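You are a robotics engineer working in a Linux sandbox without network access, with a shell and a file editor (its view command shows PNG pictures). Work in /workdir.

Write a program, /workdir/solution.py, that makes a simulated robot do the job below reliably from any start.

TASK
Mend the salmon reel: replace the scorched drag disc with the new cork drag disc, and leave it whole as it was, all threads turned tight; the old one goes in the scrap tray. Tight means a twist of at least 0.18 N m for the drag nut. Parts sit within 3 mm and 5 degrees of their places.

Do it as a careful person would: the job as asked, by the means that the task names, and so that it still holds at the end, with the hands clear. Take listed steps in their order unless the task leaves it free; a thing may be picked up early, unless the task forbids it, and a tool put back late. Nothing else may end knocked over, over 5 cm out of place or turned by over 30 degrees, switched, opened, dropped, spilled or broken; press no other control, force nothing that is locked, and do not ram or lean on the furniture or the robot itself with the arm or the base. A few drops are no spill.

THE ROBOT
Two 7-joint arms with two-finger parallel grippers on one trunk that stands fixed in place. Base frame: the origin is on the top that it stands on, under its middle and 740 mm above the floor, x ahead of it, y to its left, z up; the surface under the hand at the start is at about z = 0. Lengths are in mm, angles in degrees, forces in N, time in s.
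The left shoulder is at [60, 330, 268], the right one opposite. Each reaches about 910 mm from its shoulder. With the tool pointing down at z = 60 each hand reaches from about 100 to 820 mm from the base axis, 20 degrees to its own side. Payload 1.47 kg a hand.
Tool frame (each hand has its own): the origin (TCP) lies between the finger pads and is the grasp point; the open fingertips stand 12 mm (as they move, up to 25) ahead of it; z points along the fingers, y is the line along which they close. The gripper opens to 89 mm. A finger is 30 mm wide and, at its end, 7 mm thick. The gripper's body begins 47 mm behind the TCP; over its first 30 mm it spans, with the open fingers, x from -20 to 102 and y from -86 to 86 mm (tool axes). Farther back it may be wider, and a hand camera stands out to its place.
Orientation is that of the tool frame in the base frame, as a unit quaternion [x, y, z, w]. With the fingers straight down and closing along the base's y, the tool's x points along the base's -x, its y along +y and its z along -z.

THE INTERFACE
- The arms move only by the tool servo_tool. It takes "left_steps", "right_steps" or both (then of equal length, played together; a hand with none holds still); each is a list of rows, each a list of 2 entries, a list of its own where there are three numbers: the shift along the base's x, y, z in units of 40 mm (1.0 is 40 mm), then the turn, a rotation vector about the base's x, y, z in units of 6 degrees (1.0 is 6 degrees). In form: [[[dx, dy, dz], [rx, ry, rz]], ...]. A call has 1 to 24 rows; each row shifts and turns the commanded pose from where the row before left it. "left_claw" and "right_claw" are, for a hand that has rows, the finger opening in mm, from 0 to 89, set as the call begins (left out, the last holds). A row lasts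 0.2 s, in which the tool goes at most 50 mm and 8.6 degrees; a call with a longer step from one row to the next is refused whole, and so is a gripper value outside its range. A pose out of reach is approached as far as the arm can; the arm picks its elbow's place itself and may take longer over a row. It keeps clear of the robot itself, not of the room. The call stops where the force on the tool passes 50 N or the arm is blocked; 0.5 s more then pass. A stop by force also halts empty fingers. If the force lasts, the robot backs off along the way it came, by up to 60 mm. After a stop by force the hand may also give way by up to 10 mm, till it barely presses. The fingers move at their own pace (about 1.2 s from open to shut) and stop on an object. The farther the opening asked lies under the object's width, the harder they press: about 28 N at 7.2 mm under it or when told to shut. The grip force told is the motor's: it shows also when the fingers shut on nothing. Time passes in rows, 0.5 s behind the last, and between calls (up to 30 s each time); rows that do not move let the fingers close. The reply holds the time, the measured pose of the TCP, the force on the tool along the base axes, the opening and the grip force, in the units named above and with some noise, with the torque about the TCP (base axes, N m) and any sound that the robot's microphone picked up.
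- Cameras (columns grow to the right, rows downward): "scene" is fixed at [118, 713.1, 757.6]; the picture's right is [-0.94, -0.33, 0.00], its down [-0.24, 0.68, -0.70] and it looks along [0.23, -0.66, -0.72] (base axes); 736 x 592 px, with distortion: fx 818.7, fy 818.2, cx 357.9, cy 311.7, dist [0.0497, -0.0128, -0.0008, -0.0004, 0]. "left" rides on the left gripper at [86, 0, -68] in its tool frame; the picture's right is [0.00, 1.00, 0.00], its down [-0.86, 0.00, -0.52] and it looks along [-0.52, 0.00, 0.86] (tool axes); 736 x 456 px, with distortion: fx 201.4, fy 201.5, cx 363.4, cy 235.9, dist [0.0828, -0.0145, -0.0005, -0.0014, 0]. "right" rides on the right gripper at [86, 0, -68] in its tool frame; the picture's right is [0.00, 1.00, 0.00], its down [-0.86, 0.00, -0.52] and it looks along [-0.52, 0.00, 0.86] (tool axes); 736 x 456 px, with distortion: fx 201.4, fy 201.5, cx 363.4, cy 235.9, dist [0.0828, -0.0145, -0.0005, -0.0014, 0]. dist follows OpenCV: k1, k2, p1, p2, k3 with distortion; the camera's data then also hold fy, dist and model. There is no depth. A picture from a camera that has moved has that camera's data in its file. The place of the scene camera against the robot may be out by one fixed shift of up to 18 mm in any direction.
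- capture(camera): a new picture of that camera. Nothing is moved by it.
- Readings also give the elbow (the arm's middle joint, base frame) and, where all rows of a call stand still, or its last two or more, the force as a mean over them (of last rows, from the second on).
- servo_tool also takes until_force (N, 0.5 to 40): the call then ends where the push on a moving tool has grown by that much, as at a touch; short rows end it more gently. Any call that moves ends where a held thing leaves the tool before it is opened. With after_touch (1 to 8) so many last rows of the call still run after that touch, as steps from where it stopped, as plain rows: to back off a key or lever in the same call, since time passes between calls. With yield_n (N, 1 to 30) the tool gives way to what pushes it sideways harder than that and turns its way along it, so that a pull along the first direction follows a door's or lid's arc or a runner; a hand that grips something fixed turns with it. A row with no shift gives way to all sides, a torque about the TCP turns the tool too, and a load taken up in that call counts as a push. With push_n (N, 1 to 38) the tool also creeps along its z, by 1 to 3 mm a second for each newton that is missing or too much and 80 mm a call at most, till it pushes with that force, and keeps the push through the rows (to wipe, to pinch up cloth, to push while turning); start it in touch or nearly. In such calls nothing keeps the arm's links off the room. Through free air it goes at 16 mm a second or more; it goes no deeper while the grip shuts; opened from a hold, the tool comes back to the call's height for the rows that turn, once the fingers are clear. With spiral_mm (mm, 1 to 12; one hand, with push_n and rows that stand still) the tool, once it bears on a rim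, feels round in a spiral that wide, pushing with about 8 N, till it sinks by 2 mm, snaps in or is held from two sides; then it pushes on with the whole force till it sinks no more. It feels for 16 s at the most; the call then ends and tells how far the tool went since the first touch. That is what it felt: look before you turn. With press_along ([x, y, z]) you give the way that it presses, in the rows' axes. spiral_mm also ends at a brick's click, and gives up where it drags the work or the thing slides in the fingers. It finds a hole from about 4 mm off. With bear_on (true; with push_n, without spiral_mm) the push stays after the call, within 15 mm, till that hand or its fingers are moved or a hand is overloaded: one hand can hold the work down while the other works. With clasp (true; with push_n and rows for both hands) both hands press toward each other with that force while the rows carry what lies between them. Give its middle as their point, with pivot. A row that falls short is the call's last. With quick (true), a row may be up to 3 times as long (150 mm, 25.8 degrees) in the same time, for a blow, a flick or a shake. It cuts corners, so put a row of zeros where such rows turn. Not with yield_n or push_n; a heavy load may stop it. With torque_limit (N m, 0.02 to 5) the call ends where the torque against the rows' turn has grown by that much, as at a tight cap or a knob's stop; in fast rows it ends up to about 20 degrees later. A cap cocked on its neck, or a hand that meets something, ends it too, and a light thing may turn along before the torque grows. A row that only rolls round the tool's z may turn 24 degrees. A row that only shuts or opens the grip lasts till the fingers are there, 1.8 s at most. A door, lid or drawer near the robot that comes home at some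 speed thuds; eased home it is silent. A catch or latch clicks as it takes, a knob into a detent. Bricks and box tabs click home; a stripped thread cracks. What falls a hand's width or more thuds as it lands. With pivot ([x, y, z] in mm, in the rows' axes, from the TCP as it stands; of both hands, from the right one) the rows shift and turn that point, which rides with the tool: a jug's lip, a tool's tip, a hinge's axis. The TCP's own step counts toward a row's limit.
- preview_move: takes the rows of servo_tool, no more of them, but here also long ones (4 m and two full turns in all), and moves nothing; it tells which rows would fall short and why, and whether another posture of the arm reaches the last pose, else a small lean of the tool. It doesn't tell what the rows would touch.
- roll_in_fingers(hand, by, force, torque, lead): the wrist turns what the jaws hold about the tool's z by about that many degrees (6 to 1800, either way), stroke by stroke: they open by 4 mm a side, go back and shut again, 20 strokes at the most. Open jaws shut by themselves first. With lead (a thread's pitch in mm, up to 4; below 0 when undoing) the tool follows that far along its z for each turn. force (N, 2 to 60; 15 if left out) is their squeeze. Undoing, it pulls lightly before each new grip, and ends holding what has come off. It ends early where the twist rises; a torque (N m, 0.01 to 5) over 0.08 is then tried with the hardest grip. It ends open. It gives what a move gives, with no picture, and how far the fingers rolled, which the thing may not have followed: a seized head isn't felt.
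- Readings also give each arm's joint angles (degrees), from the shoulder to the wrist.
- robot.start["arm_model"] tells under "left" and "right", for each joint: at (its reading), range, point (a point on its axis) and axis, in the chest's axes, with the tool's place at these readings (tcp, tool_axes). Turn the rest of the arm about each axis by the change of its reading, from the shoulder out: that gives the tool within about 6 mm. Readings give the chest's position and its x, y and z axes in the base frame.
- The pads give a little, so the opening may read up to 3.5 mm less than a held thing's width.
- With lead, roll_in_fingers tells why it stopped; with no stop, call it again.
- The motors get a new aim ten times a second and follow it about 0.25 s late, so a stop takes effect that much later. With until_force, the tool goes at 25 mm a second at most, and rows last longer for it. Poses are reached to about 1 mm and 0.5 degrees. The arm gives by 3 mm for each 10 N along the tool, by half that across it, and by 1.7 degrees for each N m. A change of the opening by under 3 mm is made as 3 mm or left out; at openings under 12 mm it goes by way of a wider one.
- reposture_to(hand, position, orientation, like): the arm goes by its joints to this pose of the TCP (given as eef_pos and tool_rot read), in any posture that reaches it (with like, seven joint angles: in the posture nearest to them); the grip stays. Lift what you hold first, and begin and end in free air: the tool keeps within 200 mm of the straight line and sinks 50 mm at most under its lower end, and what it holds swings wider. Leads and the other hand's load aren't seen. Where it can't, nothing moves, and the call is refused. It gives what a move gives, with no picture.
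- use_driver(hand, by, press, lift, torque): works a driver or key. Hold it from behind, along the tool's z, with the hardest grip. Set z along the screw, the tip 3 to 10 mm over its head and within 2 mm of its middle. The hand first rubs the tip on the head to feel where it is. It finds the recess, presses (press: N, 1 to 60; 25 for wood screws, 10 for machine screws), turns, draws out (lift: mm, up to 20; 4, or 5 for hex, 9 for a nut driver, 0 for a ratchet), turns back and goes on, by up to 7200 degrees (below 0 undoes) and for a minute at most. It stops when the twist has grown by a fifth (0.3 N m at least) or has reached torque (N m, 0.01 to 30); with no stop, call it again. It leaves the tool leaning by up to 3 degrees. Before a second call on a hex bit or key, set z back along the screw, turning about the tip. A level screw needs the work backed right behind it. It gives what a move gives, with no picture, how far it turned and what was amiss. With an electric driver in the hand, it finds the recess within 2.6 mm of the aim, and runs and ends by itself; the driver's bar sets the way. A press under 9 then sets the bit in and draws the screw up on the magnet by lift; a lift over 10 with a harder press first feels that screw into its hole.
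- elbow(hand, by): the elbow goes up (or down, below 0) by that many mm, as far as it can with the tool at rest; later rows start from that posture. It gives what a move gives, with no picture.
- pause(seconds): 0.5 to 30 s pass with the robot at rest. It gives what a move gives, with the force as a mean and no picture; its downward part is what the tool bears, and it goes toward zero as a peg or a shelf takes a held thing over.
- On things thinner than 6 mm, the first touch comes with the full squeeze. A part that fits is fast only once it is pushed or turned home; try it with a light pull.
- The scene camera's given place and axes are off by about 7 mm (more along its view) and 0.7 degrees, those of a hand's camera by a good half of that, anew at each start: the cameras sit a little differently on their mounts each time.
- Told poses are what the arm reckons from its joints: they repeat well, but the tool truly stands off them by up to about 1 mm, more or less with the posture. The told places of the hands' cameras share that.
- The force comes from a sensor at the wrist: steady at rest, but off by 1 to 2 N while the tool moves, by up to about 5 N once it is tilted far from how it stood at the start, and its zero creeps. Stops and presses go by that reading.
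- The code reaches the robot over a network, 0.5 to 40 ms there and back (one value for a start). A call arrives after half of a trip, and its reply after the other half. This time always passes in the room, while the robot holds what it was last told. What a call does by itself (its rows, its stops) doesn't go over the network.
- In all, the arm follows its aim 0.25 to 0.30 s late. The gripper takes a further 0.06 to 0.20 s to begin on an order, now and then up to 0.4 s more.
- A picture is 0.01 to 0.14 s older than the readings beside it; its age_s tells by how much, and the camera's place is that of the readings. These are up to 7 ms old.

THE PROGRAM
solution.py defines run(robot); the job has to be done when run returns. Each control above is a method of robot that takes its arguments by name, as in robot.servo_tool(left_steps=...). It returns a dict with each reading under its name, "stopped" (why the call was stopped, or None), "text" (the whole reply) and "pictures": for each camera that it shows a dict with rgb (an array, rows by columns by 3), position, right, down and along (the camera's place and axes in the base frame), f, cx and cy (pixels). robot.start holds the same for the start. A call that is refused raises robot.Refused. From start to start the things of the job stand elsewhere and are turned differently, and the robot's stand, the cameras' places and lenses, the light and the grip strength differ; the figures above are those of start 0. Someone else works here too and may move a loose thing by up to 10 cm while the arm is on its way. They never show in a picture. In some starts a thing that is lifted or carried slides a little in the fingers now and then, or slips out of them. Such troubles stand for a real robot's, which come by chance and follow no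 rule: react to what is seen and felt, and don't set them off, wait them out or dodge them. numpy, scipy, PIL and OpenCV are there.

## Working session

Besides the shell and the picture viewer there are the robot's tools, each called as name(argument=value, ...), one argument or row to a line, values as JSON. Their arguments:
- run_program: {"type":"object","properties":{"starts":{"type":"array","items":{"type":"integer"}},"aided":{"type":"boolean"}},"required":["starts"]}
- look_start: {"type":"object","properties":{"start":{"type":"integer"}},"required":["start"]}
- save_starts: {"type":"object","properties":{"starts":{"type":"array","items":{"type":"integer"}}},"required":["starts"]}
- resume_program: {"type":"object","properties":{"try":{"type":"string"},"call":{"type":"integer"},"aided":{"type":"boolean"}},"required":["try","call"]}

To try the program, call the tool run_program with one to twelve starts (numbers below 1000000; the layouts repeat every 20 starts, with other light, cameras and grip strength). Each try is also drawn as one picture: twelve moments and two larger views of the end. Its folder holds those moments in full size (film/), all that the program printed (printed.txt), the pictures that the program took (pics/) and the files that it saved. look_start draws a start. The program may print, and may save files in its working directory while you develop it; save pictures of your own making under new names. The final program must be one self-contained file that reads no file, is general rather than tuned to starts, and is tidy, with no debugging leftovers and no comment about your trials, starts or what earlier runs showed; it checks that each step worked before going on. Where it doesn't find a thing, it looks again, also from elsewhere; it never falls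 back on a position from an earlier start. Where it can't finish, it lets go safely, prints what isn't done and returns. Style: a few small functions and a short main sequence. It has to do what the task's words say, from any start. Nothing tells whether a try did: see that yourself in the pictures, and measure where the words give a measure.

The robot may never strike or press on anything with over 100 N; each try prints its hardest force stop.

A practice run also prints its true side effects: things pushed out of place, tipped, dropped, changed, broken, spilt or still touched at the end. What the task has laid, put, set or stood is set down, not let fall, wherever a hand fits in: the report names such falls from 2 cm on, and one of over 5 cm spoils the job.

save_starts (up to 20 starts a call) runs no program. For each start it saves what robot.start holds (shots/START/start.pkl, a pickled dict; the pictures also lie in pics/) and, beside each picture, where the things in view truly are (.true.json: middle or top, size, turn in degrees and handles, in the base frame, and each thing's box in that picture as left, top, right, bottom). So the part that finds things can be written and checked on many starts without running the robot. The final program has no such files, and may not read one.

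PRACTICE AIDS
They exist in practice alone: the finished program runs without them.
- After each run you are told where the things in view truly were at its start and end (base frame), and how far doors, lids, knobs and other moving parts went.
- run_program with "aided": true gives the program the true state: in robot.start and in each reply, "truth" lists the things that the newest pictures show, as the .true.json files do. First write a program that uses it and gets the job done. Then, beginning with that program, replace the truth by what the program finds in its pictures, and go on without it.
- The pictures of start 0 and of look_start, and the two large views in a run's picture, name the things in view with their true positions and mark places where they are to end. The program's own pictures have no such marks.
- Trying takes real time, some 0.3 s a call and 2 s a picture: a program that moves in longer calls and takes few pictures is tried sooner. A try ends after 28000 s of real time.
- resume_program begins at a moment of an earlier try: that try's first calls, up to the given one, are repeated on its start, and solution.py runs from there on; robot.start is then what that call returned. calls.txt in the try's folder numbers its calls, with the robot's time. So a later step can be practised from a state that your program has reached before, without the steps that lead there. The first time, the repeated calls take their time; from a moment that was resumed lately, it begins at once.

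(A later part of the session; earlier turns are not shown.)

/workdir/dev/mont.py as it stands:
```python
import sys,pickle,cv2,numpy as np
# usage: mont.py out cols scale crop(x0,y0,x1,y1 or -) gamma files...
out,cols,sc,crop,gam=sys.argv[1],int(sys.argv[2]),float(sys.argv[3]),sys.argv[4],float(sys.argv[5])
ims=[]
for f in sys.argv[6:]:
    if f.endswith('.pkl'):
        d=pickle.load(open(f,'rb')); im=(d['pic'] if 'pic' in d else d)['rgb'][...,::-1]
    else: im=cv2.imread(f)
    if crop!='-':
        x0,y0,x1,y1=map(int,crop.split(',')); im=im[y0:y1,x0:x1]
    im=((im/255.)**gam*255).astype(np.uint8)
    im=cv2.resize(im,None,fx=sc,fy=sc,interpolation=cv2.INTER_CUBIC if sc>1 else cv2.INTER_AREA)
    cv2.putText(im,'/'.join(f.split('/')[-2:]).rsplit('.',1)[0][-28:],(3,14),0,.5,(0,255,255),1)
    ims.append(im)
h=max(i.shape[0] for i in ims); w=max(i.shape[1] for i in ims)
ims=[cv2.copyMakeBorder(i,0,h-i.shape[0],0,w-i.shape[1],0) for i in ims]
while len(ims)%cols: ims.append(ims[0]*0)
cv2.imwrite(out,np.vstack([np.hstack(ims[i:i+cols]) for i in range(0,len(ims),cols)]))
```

```bash
cd /workdir; grep -v "joints allow" runs/013_start13/printed.txt | cut -c1-235
```

```text
posture    t=5.2 r p=[ 299.5 -400.   379.7] e=[  0.   0. 180.] f=[0.1 0.3 0.1] t=[-0.05  0.02  0.01] w=88.8 j=[-16 -43   0 128   0  95 -16] stop=None
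      truth cork drag disc [ 78. 217.  18.] -90.0 0
      truth reel spool [160.   0.  64.] -90.0 0
      truth thrust collar [160.   0.  84.] -90.0 0
      truth drag nut [160.   0. 101.] -90.0 0
      truth scrap tray [ 230. -310.   11.] -90.0 0
posture    t=8.7 l p=[249.3 149.8 379.7] e=[ -45.    -0.1 -180. ] f=[ 0.  -0.1 -0.1] t=[ 0.01  0.01 -0.01] w=88.8 j=[ 42 -41   1 127   1  94  -2] stop=None
      truth disc rest [ 78. 217.   7.] -90.0 0
cal        t=12.0 l p=[160.5   1.4 189.9] e=[ -73.2    0.1 -179.8] f=[ 0.2 -0.1  0. ] t=[0.01 0.03 0.  ] w=88.8 j=[ 53 -23  19 145   9  58  -7] stop=None
cal        t=15.6 l p=[219.    5.9 170.1] e=[-173.2    0.   179.9] f=[-0.1  0.1  0. ] t=[-0.03 -0.01 -0.01] w=88.8 j=[  65  -17   -1  144   -1   53 -109] stop=None
cal        t=19.2 l p=[134.8  82.6 160. ] e=[ -72.9   -0.1 -179.8] f=[0.2 0.  0.2] t=[0.   0.02 0.  ] w=88.8 j=[ 53 -42  20 162  16  59 -13] stop=None
cal        t=22.8 l p=[105.8 -26.1 170.7] e=[ 26.7   0.2 179.8] f=[-0.1  0.   0. ] t=[-0.01 -0.01  0.  ] w=88.8 j=[ 28 -28  52 144  26  58  88] stop=None
posture    t=27.5 l p=[299.8 399.9 379.8] e=[  -0.1    0.  -179.9] f=[ 0.2 -0.5 -0.1] t=[0.08 0.02 0.  ] w=88.8 j=[-16 -43   0 128   0  95 -16] stop=None
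cal        t=32.2 r p=[160.7  -0.4 189.8] e=[  72.9    0.  -179.8] f=[0.  0.1 0. ] t=[-0.03  0.01  0.  ] w=88.8 j=[ 13 -38  54 143  34  66 -28] stop=None
cal        t=35.8 r p=[106.4  27.3 170.6] e=[-26.8  -0.1 179.8] f=[0.  0.  0.1] t=[ 0.01  0.01 -0.01] w=88.8 j=[  1 -59  68 139  54  80  66] stop=None
cal        t=39.4 r p=[135.  -82.1 159.8] e=[  73.    -0.1 -179.8] f=[-0.1  0.4 -0.1] t=[-0.06  0.    0.01] w=88.8 j=[ 28 -53  43 160  36  68 -31] stop=None
cal        t=43.0 r p=[219.7  -6.3 170.1] e=[173.1   0.2 179.6] f=[ 0.2  0.2 -0.2] t=[-0.03  0.03  0.  ] w=88.8 j=[  34  -20   29  144   12   53 -119] stop=None
at nut     t=50.7 r p=[158.9  -0.1 122.1] e=[ -67.2   -0.5 -179.9] f=[0.  0.1 0.1] t=[-0.02  0.    0.  ] w=49.9 j=[ 154  -61  -74  146  -60   75 -173] stop=None
grip       t=53.2 r p=[159.8   0.4 122.2] e=[ -67.3   -0.5 -179.8] f=[2.7 3.3 0. ] t=[-0.08 -0.08 -0.04] w=35.6 j=[ 154  -61  -74  146  -60   75 -173] stop=None
break      t=54.4 r p=[159.8   0.4 122.2] e=[ -62.3   -0.4 -179.8] f=[0.7 0.5 0.2] t=[ 0.1   0.14 -0.06] w=35.6 j=[ 157  -68  -74  145  -65   82 -175] stop=None
break      t=55.6 r p=[159.8   0.3 122.2] e=[ -57.1   -0.3 -179.8] f=[1.  1.3 0.1] t=[-0.15  0.07 -0.06] w=35.6 j=[ 162  -86  -72  144  -73   97 -175] stop=None
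break      t=56.8 r p=[159.8   0.3 122.2] e=[ -52.2   -0.5 -179.6] f=[1.3 3.6 0.1] t=[-0.06 -0.06  0.02] w=35.6 j=[ 175 -115  -63  143  -86  127 -175] stop=None
break      t=57.6 r p=[159.8   0.3 122.2] e=[ -52.2   -0.5 -179.6] f=[2.9 1.6 0.1] t=[-0.01 -0.06  0.04] w=35.6 j=[ 175 -116  -63  143  -86  126 -175] stop=None
      > right hand out of reach, approached as far as the arm can: row 1 (row 1: joint 1, 2, 7 at its end (1 is at the shoulder); short by 1.0 mm and 5.0 degrees)
break      t=58.4 r p=[159.8   0.3 122.2] e=[ -52.1   -0.6 -179.6] f=[ 4.3  3.9 -3.2] t=[ 0.25 -0.1  -0.06] w=35.6 j=[ 175 -115  -63  143  -86  126 -175] stop=None
      > right hand out of reach, approached as far as the arm can: row 1 (row 1: joint 1, 2, 7 at its end (1 is at the shoulder); short by 1.0 mm and 5.0 degrees)
break      t=59.1 r p=[159.8   0.3 122.2] e=[ -52.    -0.6 -179.6] f=[ 2.5  6.7 -3.3] t=[ 0.17 -0.12 -0.05] w=35.6 j=[ 175 -115  -63  143  -86  126 -175] stop=None
      > right hand out of reach, approached as far as the arm can: row 1 (row 1: joint 1, 2, 7 at its end (1 is at the shoulder); short by 1.0 mm and 5.0 degrees)
stroke     t=59.9 r p=[159.8   0.3 122.2] e=[ -52.    -0.6 -179.6] f=[ 2.4  6.6 -3.3] t=[ 0.19 -0.12 -0.04] w=35.6 j=[ 175 -115  -63  143  -86  126 -175] stop=None
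      > right hand out of reach, approached as far as the arm can: row 1 (row 1: joint 1, 2, 7 at its end (1 is at the shoulder); short by 0.0 mm and 23.0 degrees)
grip       t=69.9 r p=[160.2  -0.3 122.6] e=[ -66.7   -0.3 -179.8] f=[-2.  -0.9  0.2] t=[-0.05  0.03 -0.01] w=35.6 j=[138 -32 -65 149 -38  53 169] stop=None
stroke     t=73.4 r p=[159.4  -0.3 123.7] e=[-146.6   -0.4 -179.9] f=[-4.9  0.8 -2.1] t=[-0.27 -0.03 -0.02] w=35.6 j=[156 -68 -74 145 -64  81 -91] stop=None
grip       t=81.3 r p=[160.    0.  124.8] e=[-66.6   0.1 179.8] f=[0.2 0.1 0.3] t=[0.   0.01 0.  ] w=36.1 j=[121 -22 -49 150 -22  47 157] stop=None
stroke     t=84.7 r p=[159.8   0.1 125.7] e=[-146.8    0.2  179.8] f=[-1.2 -1.3 -1.6] t=[ 0.21  0.18 -0.04] w=36.1 j=[150 -54 -72 146 -56  69 -97] stop=None
grip       t=92.3 r p=[160.1   0.  125.3] e=[-66.6  -0.1 179.9] f=[-0.3 -3.4  2.2] t=[-0.02 -0.02 -0.01] w=35.2 j=[108 -18 -35 151 -14  45 151] stop=None
stroke     t=95.8 r p=[159.7   0.1 126.2] e=[-146.6    0.   179.9] f=[-2.3 -3.6 -2.3] t=[-0.03  0.05 -0.03] w=35.2 j=[ 142  -38  -67  148  -42   57 -107] stop=None
grip       t=104.7 r p=[159.8   0.3 125.8] e=[ -66.6   -0.1 -179.8] f=[-1.2 -0.2 -0.2] t=[0.   0.07 0.01] w=35.6 j=[ 94 -16 -21 151  -9  45 147] stop=None
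stroke     t=108.1 r p=[160.    0.2 126.9] e=[-146.8   -0.2 -179.8] f=[-0.6  0.5 -4.7] t=[-0.04 -0.05 -0.03] w=35.6 j=[ 126  -24  -53  150  -26   49 -120] stop=None
grip       t=117.0 r p=[159.8   0.2 126.7] e=[ -66.7   -0.1 -179.9] f=[-0.5 -0.2  0.3] t=[-0.03  0.02  0.  ] w=36.1 j=[ 82 -15  -9 151  -4  44 143] stop=None
stroke     t=120.5 r p=[160.1   0.  127.5] e=[-146.5    0.  -180. ] f=[ 0.1  1.8 -6.4] t=[ 0.   -0.03  0.  ] w=36.1 j=[ 111  -19  -38  150  -16   46 -128] stop=None
grip       t=128.4 r p=[160.3  -0.6 127.6] e=[-66.5  -0.1 179.8] f=[-1.4 -0.9  0.4] t=[-0.02  0.07  0.03] w=34.7 j=[ 70 -15   3 151   1  45 139] stop=None
stroke     t=131.8 r p=[159.4  -0.3 128.7] e=[-146.4   -0.3  179.9] f=[-2.7  3.5 -2.1] t=[ 0.04  0.05 -0.03] w=34.7 j=[ 100  -17  -27  150  -10   46 -132] stop=None
grip       t=139.5 r p=[159.9   0.1 128.4] e=[-66.6  -0.1 179.8] f=[-2.7 -0.7  0.8] t=[-0.05  0.03  0.  ] w=35.6 j=[ 61 -16  12 150   4  45 136] stop=None
stroke     t=143.1 r p=[159.8  -0.2 129.6] e=[-146.6   -0.2  179.8] f=[-2.6  2.7 -3.5] t=[-0.02  0.01 -0.02] w=35.6 j=[  91  -16  -18  151   -7   45 -135] stop=None
grip       t=150.8 r p=[159.8   0.5 130. ] e=[-66.4  -0.1 179.9] f=[0.6 0.1 0.4] t=[-0.01  0.03  0.  ] w=36.1 j=[ 53 -16  21 150   8  45 133] stop=None
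stroke     t=154.3 r p=[160.3   0.6 135.6] e=[-146.5   -0.1  179.9] f=[ 0.3  0.1 -0.3] t=[0.01 0.05 0.  ] w=36.1 j=[  84  -16  -11  150   -4   46 -137] stop=None
      truth reel spool [160.   0.  65.] -90.0 0
      truth thrust collar [160.   0.  85.] -90.0 0
      truth drag nut [160.   0. 147.] -93.0 0
set nut    t=164.5 r p=[ 360.4 -479.7   34.2] e=[  90.1   -0.2 -179.9] f=[ 0.1 -0.2  0.5] t=[ 0.01 -0.01 -0.01] w=36.1 j=[ 60 -15 -92 155 -32  29 -93] stop=stopped in row 8 (right hand): the force on the tool changed by as much as was 
      > stopped in row 8 (right hand): the force on the tool changed by as much as was asked; the commanded pose now lies on the row's line, as far along as the tool got
      truth drag nut [ 359. -479.   12.] -117.0 0
grip       t=178.0 r p=[159.5   0.3 106.1] e=[  89.8   -0.2 -180. ] f=[ 0.9  0.3 -0.3] t=[0.01 0.02 0.  ] w=22.1 j=[ 60 -13  13 152   5  40 -20] stop=None
      truth thrust collar [160.  -1. 148.] -90.0 0
set collar t=188.6 r p=[ 360.1 -550.    26.1] e=[  90.3    0.1 -179.9] f=[ 0.1 -0.3  0.4] t=[-0.01  0.04  0.01] w=22.1 j=[  66  -27 -107  146  -49   36  -91] stop=stopped in row 9 (right hand): the force on the tool changed by as much 
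      > stopped in row 9 (right hand): the force on the tool changed by as much as was asked; the commanded pose now lies on the row's line, as far along as the tool got
      truth thrust collar [ 360. -550.    5.] -89.0 0
grip       t=202.6 r p=[159.6   0.6  95. ] e=[  89.9   -0.2 -179.8] f=[1.1 0.2 0. ] t=[-0.02  0.01  0.  ] w=28.1 j=[ 58 -11  16 153   5  38 -21] stop=None
lifted     t=206.0 r p=[159.6  -0.4 163.8] e=[  89.9   -0.3 -179.7] f=[ 0.2  0.1 -2.1] t=[0.   0.04 0.01] w=28.1 j=[ 60 -20  12 148   6  52 -22] stop=None
      truth reel spool [160.  -1. 133.] -90.0 1
      truth reel spool [160.   0. 370.] -90.0 1
tug        t=214.5 r p=[350.2 -45.1 400.1] e=[  0.    0.3 -89.8] f=[-0.5  0.1 -1.6] t=[-0.17 -0.01 -0.05] w=28.1 j=[ 58 -41 -37 152  84  55 -30] stop=None
posture    t=216.9 l p=[349.8  99.6 399.8] e=[-0.2 -0.1 90. ] f=[-0.1  0.1  0.7] t=[ 0.08 -0.01  0.04] w=88.8 j=[ 22 -34 -21 152  82  80 -30] stop=None
      truth reel spool [350. -15. 400.] 180.0 90
      truth scorched drag disc [350.  13. 400.] 180.0 90
touch      t=221.4 l p=[349.7  29.3 400.1] e=[ 0.1 -0.1 90.1] f=[-0.5  0.8  0.8] t=[ 0.05 -0.02  0.02] w=58.0 j=[ 28 -31 -11 151  94  72 -32] stop=stopped in row 10 (left hand): the force on the tool changed by as much as was asked; th
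      > stopped in row 10 (left hand): the force on the tool changed by as much as was asked; the commanded pose now lies on the row's line, as far along as the tool got
grip       t=224.7 l p=[350.   31.9 400. ] e=[ 0.2 -0.1 90.2] f=[-0.1  0.3  0.8] t=[ 0.1  -0.01  0.05] w=46.0 j=[ 27 -31 -12 151  94  72 -32] stop=None
      truth reel spool [350. -16. 400.] 180.0 90
      truth scorched drag disc [350.  12. 400.] 180.0 90
pulled     t=228.3 l p=[349.2 150.  399.6] e=[-0.1  0.2 89.7] f=[-0.1 -0.1  1.2] t=[ 0.16 -0.01  0.06] w=46.0 j=[ 18 -34 -28 151  74  87 -29] stop=None
      truth reel spool [350. -15. 400.] 180.0 90
      truth scorched drag disc [349. 131. 400.] 180.0 90
back       t=232.1 r p=[349.8 -60.5 399.8] e=[  -0.2   -0.2 -179.9] f=[ 0.   0.1 -1.9] t=[0.   0.01 0.  ] w=28.1 j=[ 35 -15   6 104   2  90  42] stop=None
set spool  t=241.8 r p=[ 250.8 -500.4   55.1] e=[ 90.1  -0.1 179.6] f=[ 0.1  0.1 -1.7] t=[-0.02  0.02  0.01] w=28.1 j=[ 29 -97 -82 164 -84  99 -78] stop=stopped in row 8 (right hand): the force on the tool changed by as much as was ask
      > stopped in row 8 (right hand): the force on the tool changed by as much as was asked; the commanded pose now lies on the row's line, as far along as the tool got
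      truth reel spool [ 251. -501.   24.] -90.0 0
      truth scorched drag disc [350. 130. 400.] 180.0 90
wait       t=247.0 r p=[ 330.5 -601.3  380.6] e=[  -0.1   -0.3 -179.8] f=[0.1 0.1 0. ] t=[-0.02  0.02  0.  ] w=43.7 j=[ 47 -52 -53 106 -40 106  -6] stop=None
posture    t=249.2 l p=[300.1 150.  400.9] e=[ -90.1   -0.1 -179.8] f=[-0.2 -0.3  0.2] t=[ 0.03 -0.04  0.01] w=46.0 j=[ 35 -32   1 118   0  94 -54] stop=None
      truth scorched drag disc [300. 150. 381.] 90.0 180
SHORT [ 230.  -310.   400.9] t=252.1 l p=[ 239.1 -245.2  398.5] e=[-90.    0.2 179.9] f=[-0.3 -0.2 -0.1] t=[ 0.03 -0.04  0.02] w=46.0 j=[ 68  45  23  22 -18 114 -13] stop=None
      > left hand out of reach, approached as far as the arm can: row 11 (row 11: the arm is stretched; short by 26.0 mm and 0.0 degrees)
      truth scorched drag disc [ 230. -311.  181.] 90.0 180
tray       t=254.2 l p=[ 230.6 -310.4  199.7] e=[-90.   -0.2 180. ] f=[-0.1 -0.2 -0.1] t=[ 0.02 -0.01  0.01] w=46.0 j=[ 61  44  24  61 -17  78  -7] stop=None
tray       t=260.8 l p=[ 230.3 -309.9   27.9] e=[-90.    0.1 179.9] f=[-0.3 -0.2  0.7] t=[ 0.02 -0.05  0.02] w=46.0 j=[ 61  54  21  73 -20  57  -4] stop=stopped in row 19 (left hand): the force on the tool changed by as much as was ask
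      > stopped in row 19 (left hand): the force on the tool changed by as much as was asked; the commanded pose now lies on the row's line, as far along as the tool got
      truth scorched drag disc [ 230. -310.    9.] 90.0 180
SHORT [ 229.6 -308.9  330. ] t=265.1 l p=[ 229.9 -307.8  299.5] e=[-90.    0.1 179.9] f=[-0.2  0.1 -0.1] t=[-0.01 -0.04  0.01] w=52.0 j=[ 69  52  22  29 -17 101 -10] stop=None
      > left hand out of reach, approached as far as the arm can: row 4 (row 4: the arm is stretched; short by 31.0 mm and 0.0 degrees)
back       t=267.7 l p=[160.8  -0.  330.3] e=[-89.8   0.  179.8] f=[0.  0.  0.2] t=[0.   0.   0.01] w=52.0 j=[ 47 -28  20 125  10  82 -26] stop=None
near       t=272.8 l p=[ 79.5 208.9  95.7] e=[ -80.6   20.3 -180. ] f=[-0.3  0.  -0.1] t=[-0.01 -0.04  0.  ] w=62.1 j=[ 55 -53  32 175  22  76 -20] stop=None
at cork    t=276.8 l p=[ 79.4 208.9  36.6] e=[-80.5  20.2 180. ] f=[-0.1 -0.1  0.1] t=[ 0.   -0.02  0.02] w=62.1 j=[ 61 -34  28 179  20  54 -13] stop=None
grip       t=279.4 l p=[ 79.4 208.8  36.6] e=[-80.5  20.2 180. ] f=[-0.1  0.   0.2] t=[-0.01 -0.03  0.01] w=45.3 j=[ 61 -34  28 179  20  54 -13] stop=None
      truth cork drag disc [ 78. 217. 150.] -90.0 0
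      truth cork drag disc [160.   0. 112.] -99.0 0
over       t=285.9 l p=[159.8  -7.5 131.2] e=[ -90.3   20.4 -180. ] f=[ 0.  -0.1 -0.3] t=[ 0.   -0.01  0.02] w=45.3 j=[ 50   1  27 131  -6  68 -11] stop=None
touch 0.8  t=293.7 l p=[160.6  -7.7  55.6] e=[ -90.3   20.4 -180. ] f=[-0.3 -0.2  0.3] t=[ 0.   -0.05  0.  ] w=45.3 j=[ 50  11  26 134 -12  56  -5] stop=None
      truth cork drag disc [160.   0.  37.] -100.0 0
posture    t=300.6 l p=[300.1 400.3 379.4] e=[  0.1   0.  179.9] f=[-0.3 -0.1  0.2] t=[ 0.01 -0.06  0.01] w=57.5 j=[-16 -43   0 128   0  95 -16] stop=None
near       t=309.6 r p=[ 250.9 -500.6  114.9] e=[  90.     0.1 -179.6] f=[ 0.1 -0.3 -0.4] t=[0.03 0.02 0.  ] w=43.7 j=[ 35 -97 -67 160 -71 105 -75] stop=None
at spool   t=313.3 r p=[ 251.  -500.5   53.9] e=[ 90.   0. 180.] f=[ 0.2 -0.2 -0.1] t=[0.04 0.02 0.01] w=43.7 j=[ 29 -94 -82 164 -83  96 -77] stop=None
grip       t=315.9 r p=[ 251.  -500.6   53.9] e=[ 90.   0. 180.] f=[ 0.1 -0.4 -0.3] t=[ 0.04 -0.02  0.  ] w=28.1 j=[ 29 -94 -82 164 -83  96 -77] stop=None
      truth reel spool [ 251. -501.  140.] -90.0 0
      truth reel spool [160.  -1. 133.] -90.0 0
over       t=324.0 r p=[160.2  -0.6 163.1] e=[ 90.   0. 180.] f=[ 0.2  0.2 -1.6] t=[-0.03  0.04  0.  ] w=28.1 j=[ 84 -20 -11 148  -4  52 -13] stop=None
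touch 46.0 t=327.7 r p=[160.2  -0.2 141.3] e=[ 90.   0. 180.] f=[ 0.   0.1 -1.7] t=[0.   0.01 0.01] w=28.1 j=[ 84 -17 -10 150  -4  47 -14] stop=None
spiral -0.9 t=336.5 r p=[160.3   0.1  94.4] e=[  89.8   -0.9 -179.8] f=[-0.3  1.1 -2.2] t=[0.03 0.04 0.  ] w=28.1 j=[ 83 -11 -10 154  -2  36 -15] stop=stopped in row 3 (right hand): it sank and bears again, or is held from two sides; t
      > the right tool went since the first touch: [0.1, -1.1, -0.1]
      > stopped in row 3 (right hand): it sank and bears again, or is held from two sides; the commanded pose is now the measured one
touch -0.9 t=339.6 r p=[159.7   0.7  94.4] e=[  89.8   -0.8 -179.8] f=[ 1.  -0.6 -0.2] t=[0. 0. 0.] w=28.1 j=[ 83 -11 -10 154  -3  36 -15] stop=None
      truth cork drag disc [160.   0.  36.] -99.0 0
      truth reel spool [160.   0.  64.] -90.0 0
      truth cork drag disc [160.   0.  37.] -99.0 0
      truth reel spool [160.   0.  65.] -90.0 0
near       t=349.9 r p=[ 359.9 -549.8   86.7] e=[  89.8   -0.1 -179.9] f=[ 0.2  0.1 -0.2] t=[-0.02  0.03  0.  ] w=39.6 j=[ 51 -57 -84 142 -64  68 -80] stop=None
at collar  t=353.9 r p=[ 359.5 -549.8   27.2] e=[  89.9   -0.2 -179.9] f=[ 0.2  0.2 -0.2] t=[-0.03  0.03  0.  ] w=39.6 j=[ 57 -58 -96 143 -74  62 -76] stop=None
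grip       t=356.2 r p=[ 359.5 -549.8   27.2] e=[  89.9   -0.2 -179.9] f=[ 0.2  0.1 -0.1] t=[-0.03  0.05  0.01] w=22.1 j=[ 57 -58 -96 143 -74  62 -76] stop=None
      truth thrust collar [ 359. -550.    5.] -89.0 0
      truth thrust collar [ 359. -550.  148.] -89.0 0
      truth thrust collar [160.   0. 113.] -90.0 1
over       t=364.6 r p=[159.7   0.3 135.4] e=[ 89.6  -0.1 179.8] f=[ 0.3  0.1 -0.2] t=[-0.01  0.04  0.  ] w=22.1 j=[ 78 -16  -5 150  -2  46 -15] stop=None
touch 8.4  t=368.1 r p=[160.    0.5 114.9] e=[ 89.6  -0.1 179.8] f=[ 0.1  0.  -0.3] t=[0.   0.01 0.  ] w=22.1 j=[ 78 -14  -4 152  -2  42 -15] stop=None
spiral -0.3 t=375.1 r p=[159.2   0.5 106.2] e=[ 89.4  -0.8 179.4] f=[ 0.6 -0.1  0.5] t=[0.01 0.01 0.01] w=22.1 j=[ 77 -13  -4 153  -2  39 -14] stop=stopped in row 3 (right hand): it sank and bears again, or is held from two sides; the 
      > the right tool went since the first touch: [-0.8, -0.4, -0.7]
      > stopped in row 3 (right hand): it sank and bears again, or is held from two sides; the commanded pose is now the measured one
touch -0.4 t=377.4 r p=[159.2   0.7 106.1] e=[ 89.4  -0.8 179.4] f=[ 0.2 -0.2  0. ] t=[0.04 0.04 0.  ] w=22.1 j=[ 77 -13  -4 153  -2  39 -14] stop=None
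      truth thrust collar [160.   0.  85.] -90.0 0
near       t=387.5 r p=[ 358.6 -478.5   93. ] e=[ 89.9  -0.2 179.7] f=[-0.1  0.1 -0.1] t=[-0.02 -0.01  0.  ] w=52.0 j=[ 48 -45 -76 151 -54  57 -76] stop=None
at nut     t=391.2 r p=[ 359.6 -478.8   33. ] e=[ 90.3  -0.2 179.7] f=[0.2 0.3 0.1] t=[-0.04  0.03  0.  ] w=52.0 j=[ 59 -40 -93 152 -62  46 -73] stop=None
grip       t=393.8 r p=[ 359.7 -478.9   33.1] e=[  90.5   -0.6 -179.9] f=[0.1 0.1 0.2] t=[-0.02  0.    0.  ] w=36.1 j=[ 59 -40 -94 151 -62  46 -73] stop=None
      truth drag nut [ 360. -479.   12.] -117.0 0
      truth drag nut [ 359. -478.  148.] -117.0 0
      truth drag nut [160.  -1. 121.] 6.0 1
over       t=402.1 r p=[160.1  -1.  142. ] e=[-147.1    0.3  179.8] f=[ 0.2  0.2 -0.3] t=[-0.03  0.04  0.  ] w=36.1 j=[ 112  -22  -39  150  -18   49 -126] stop=None
touch -1.9 t=405.0 r p=[159.8   0.1 129.4] e=[-147.     0.2  179.8] f=[0.  0.3 0.1] t=[0.   0.01 0.01] w=35.6 j=[ 112  -20  -40  150  -18   46 -126] stop=None
      truth drag nut [160.   0. 108.] 6.0 0
screw      t=410.4 r p=[159.9  -0.  128.5] e=[-67.    0.2 179.7] f=[-3.2  0.6  2.9] t=[-0.05  0.    0.03] w=35.6 j=[ 64 -16  10 151   4  45 137] stop=None
screw      t=423.7 r p=[159.5   0.4 128.3] e=[-66.9   0.1 179.9] f=[-2.7  0.   3.2] t=[-0.05  0.11 -0.01] w=35.6 j=[ 56 -16  18 151   7  45 134] stop=None
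screw      t=436.4 r p=[159.7   0.2 128.9] e=[ -67.4    0.  -179.6] f=[-1.  -0.5  3.2] t=[-0.04  0.    0.03] w=34.7 j=[ 48 -17  26 151  10  45 133] stop=None
screw      t=449.3 r p=[160.    0.4 129.5] e=[ -67.4    0.1 -179.9] f=[-3.1  0.3  3.2] t=[-0.03  0.03  0.04] w=36.1 j=[ 41 -18  33 150  14  46 130] stop=None
screw      t=461.2 r p=[160.2  -0.3 130.2] e=[-67.2   0.  180. ] f=[-0.7 -0.7  3.8] t=[-0.05  0.    0.03] w=35.6 j=[ 36 -20  38 150  16  47 127] stop=None
screw      t=473.4 r p=[160.    0.2 130.1] e=[-67.4  -0.1 179.9] f=[-0.5 -1.4  3.3] t=[0.02 0.02 0.03] w=35.2 j=[ 33 -20  41 150  18  47 127] stop=None
screw      t=486.8 r p=[159.9   0.2 130.1] e=[ -66.9   -0.1 -179.9] f=[-0.7 -1.1  3.8] t=[-0.07  0.2   0.  ] w=36.1 j=[ 28 -22  46 150  21  48 124] stop=None
screw      t=497.6 r p=[159.6  -0.5 130.1] e=[  32.6   -0.2 -179.8] f=[0.2 0.6 0.6] t=[-0.02  0.01 -0.11] w=35.6 j=[ 42 -18  32 151  13  46  30] stop=stopped in row 16 (right hand): the torque grew by the amount asked; the commanded po
      > stopped in row 16 (right hand): the torque grew by the amount asked; the commanded pose is now the measured one
tight      t=498.8 r p=[159.6  -0.4 130.1] e=[  30.1   -0.2 -179.8] f=[0.3 0.6 0. ] t=[-0.03  0.02  0.14] w=35.6 j=[ 42 -19  32 151  14  46  33] stop=None
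tight      t=499.9 r p=[159.6  -0.4 130.1] e=[  27.4   -0.2 -179.8] f=[-0.2  0.1  0.2] t=[-0.06 -0.02  0.16] w=35.6 j=[ 41 -19  33 151  14  46  35] stop=None
tight      t=501.1 r p=[159.5  -0.4 130.1] e=[  24.2   -0.2 -179.8] f=[0.  0.3 0.1] t=[0.05 0.03 0.21] w=35.6 j=[ 40 -19  33 151  14  46  38] stop=None
tight      t=502.3 r p=[159.5  -0.4 130.1] e=[  21.7   -0.2 -179.8] f=[ 0.2 -0.2  0.1] t=[0.02 0.   0.3 ] w=35.6 j=[ 40 -19  34 151  14  46  40] stop=None
      truth thrust collar [160.   0.  84.] -90.0 0
      truth drag nut [160.   0. 101.] 13.0 0
```

View /workdir/runs/013_start13/film.png

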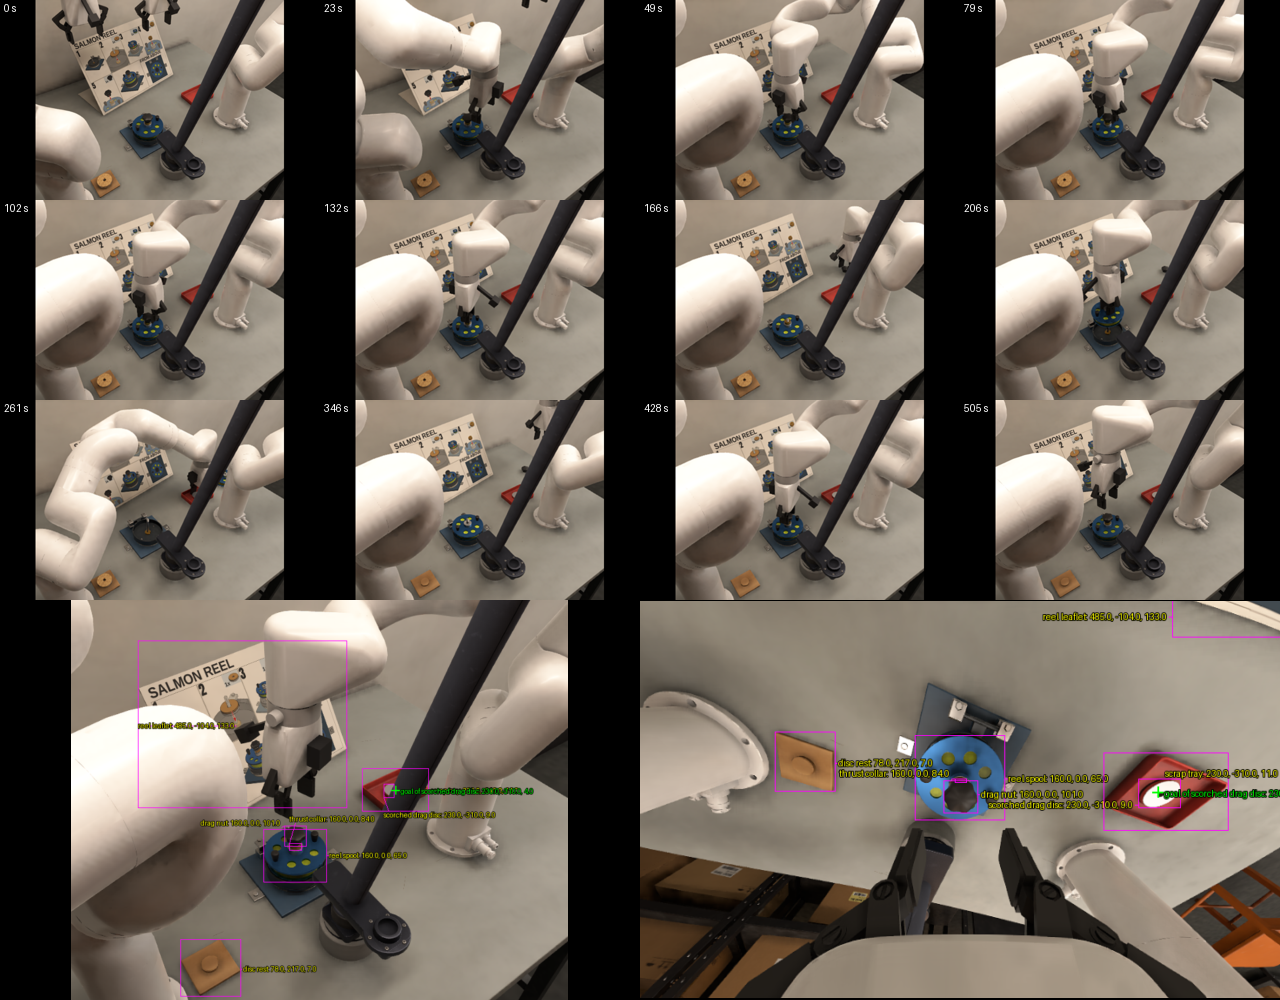

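```bash
cd /workdir; ls -l --time-style=full-iso runs/013_start13/ | awk '{print $7,$9}' | sort | sed -n '1,4p;$p'; ls -l --time-style=full-iso runs/013_start13/*end*; tail -8 runs/013_start13/calls.txt | cut -c1-200; python3 dev/mont.py dev/a.png 4 0.66 - 1 runs/013_start13/l*.pkl; python3 dev/mont.py dev/b.png 5 0.54 - 1 runs/013_start13/r*.pkl
```

```text
 
00:00:00.000000000 calls.txt
00:00:00.000000000 film.png
23:32:40.946772342 solution.py
23:42:12.251924000 film
-rw-r--r-- 1 agent agent 1008773 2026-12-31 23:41:55.243924727 +0000 runs/013_start13/r41_end.pkl
317 497.6 s servo_tool
318 498.8 s servo_tool
319 499.9 s servo_tool
320 501.1 s servo_tool
321 502.3 s servo_tool
322 503.7 s servo_tool
323 504.6 s servo_tool
324 504.6 s capture
```

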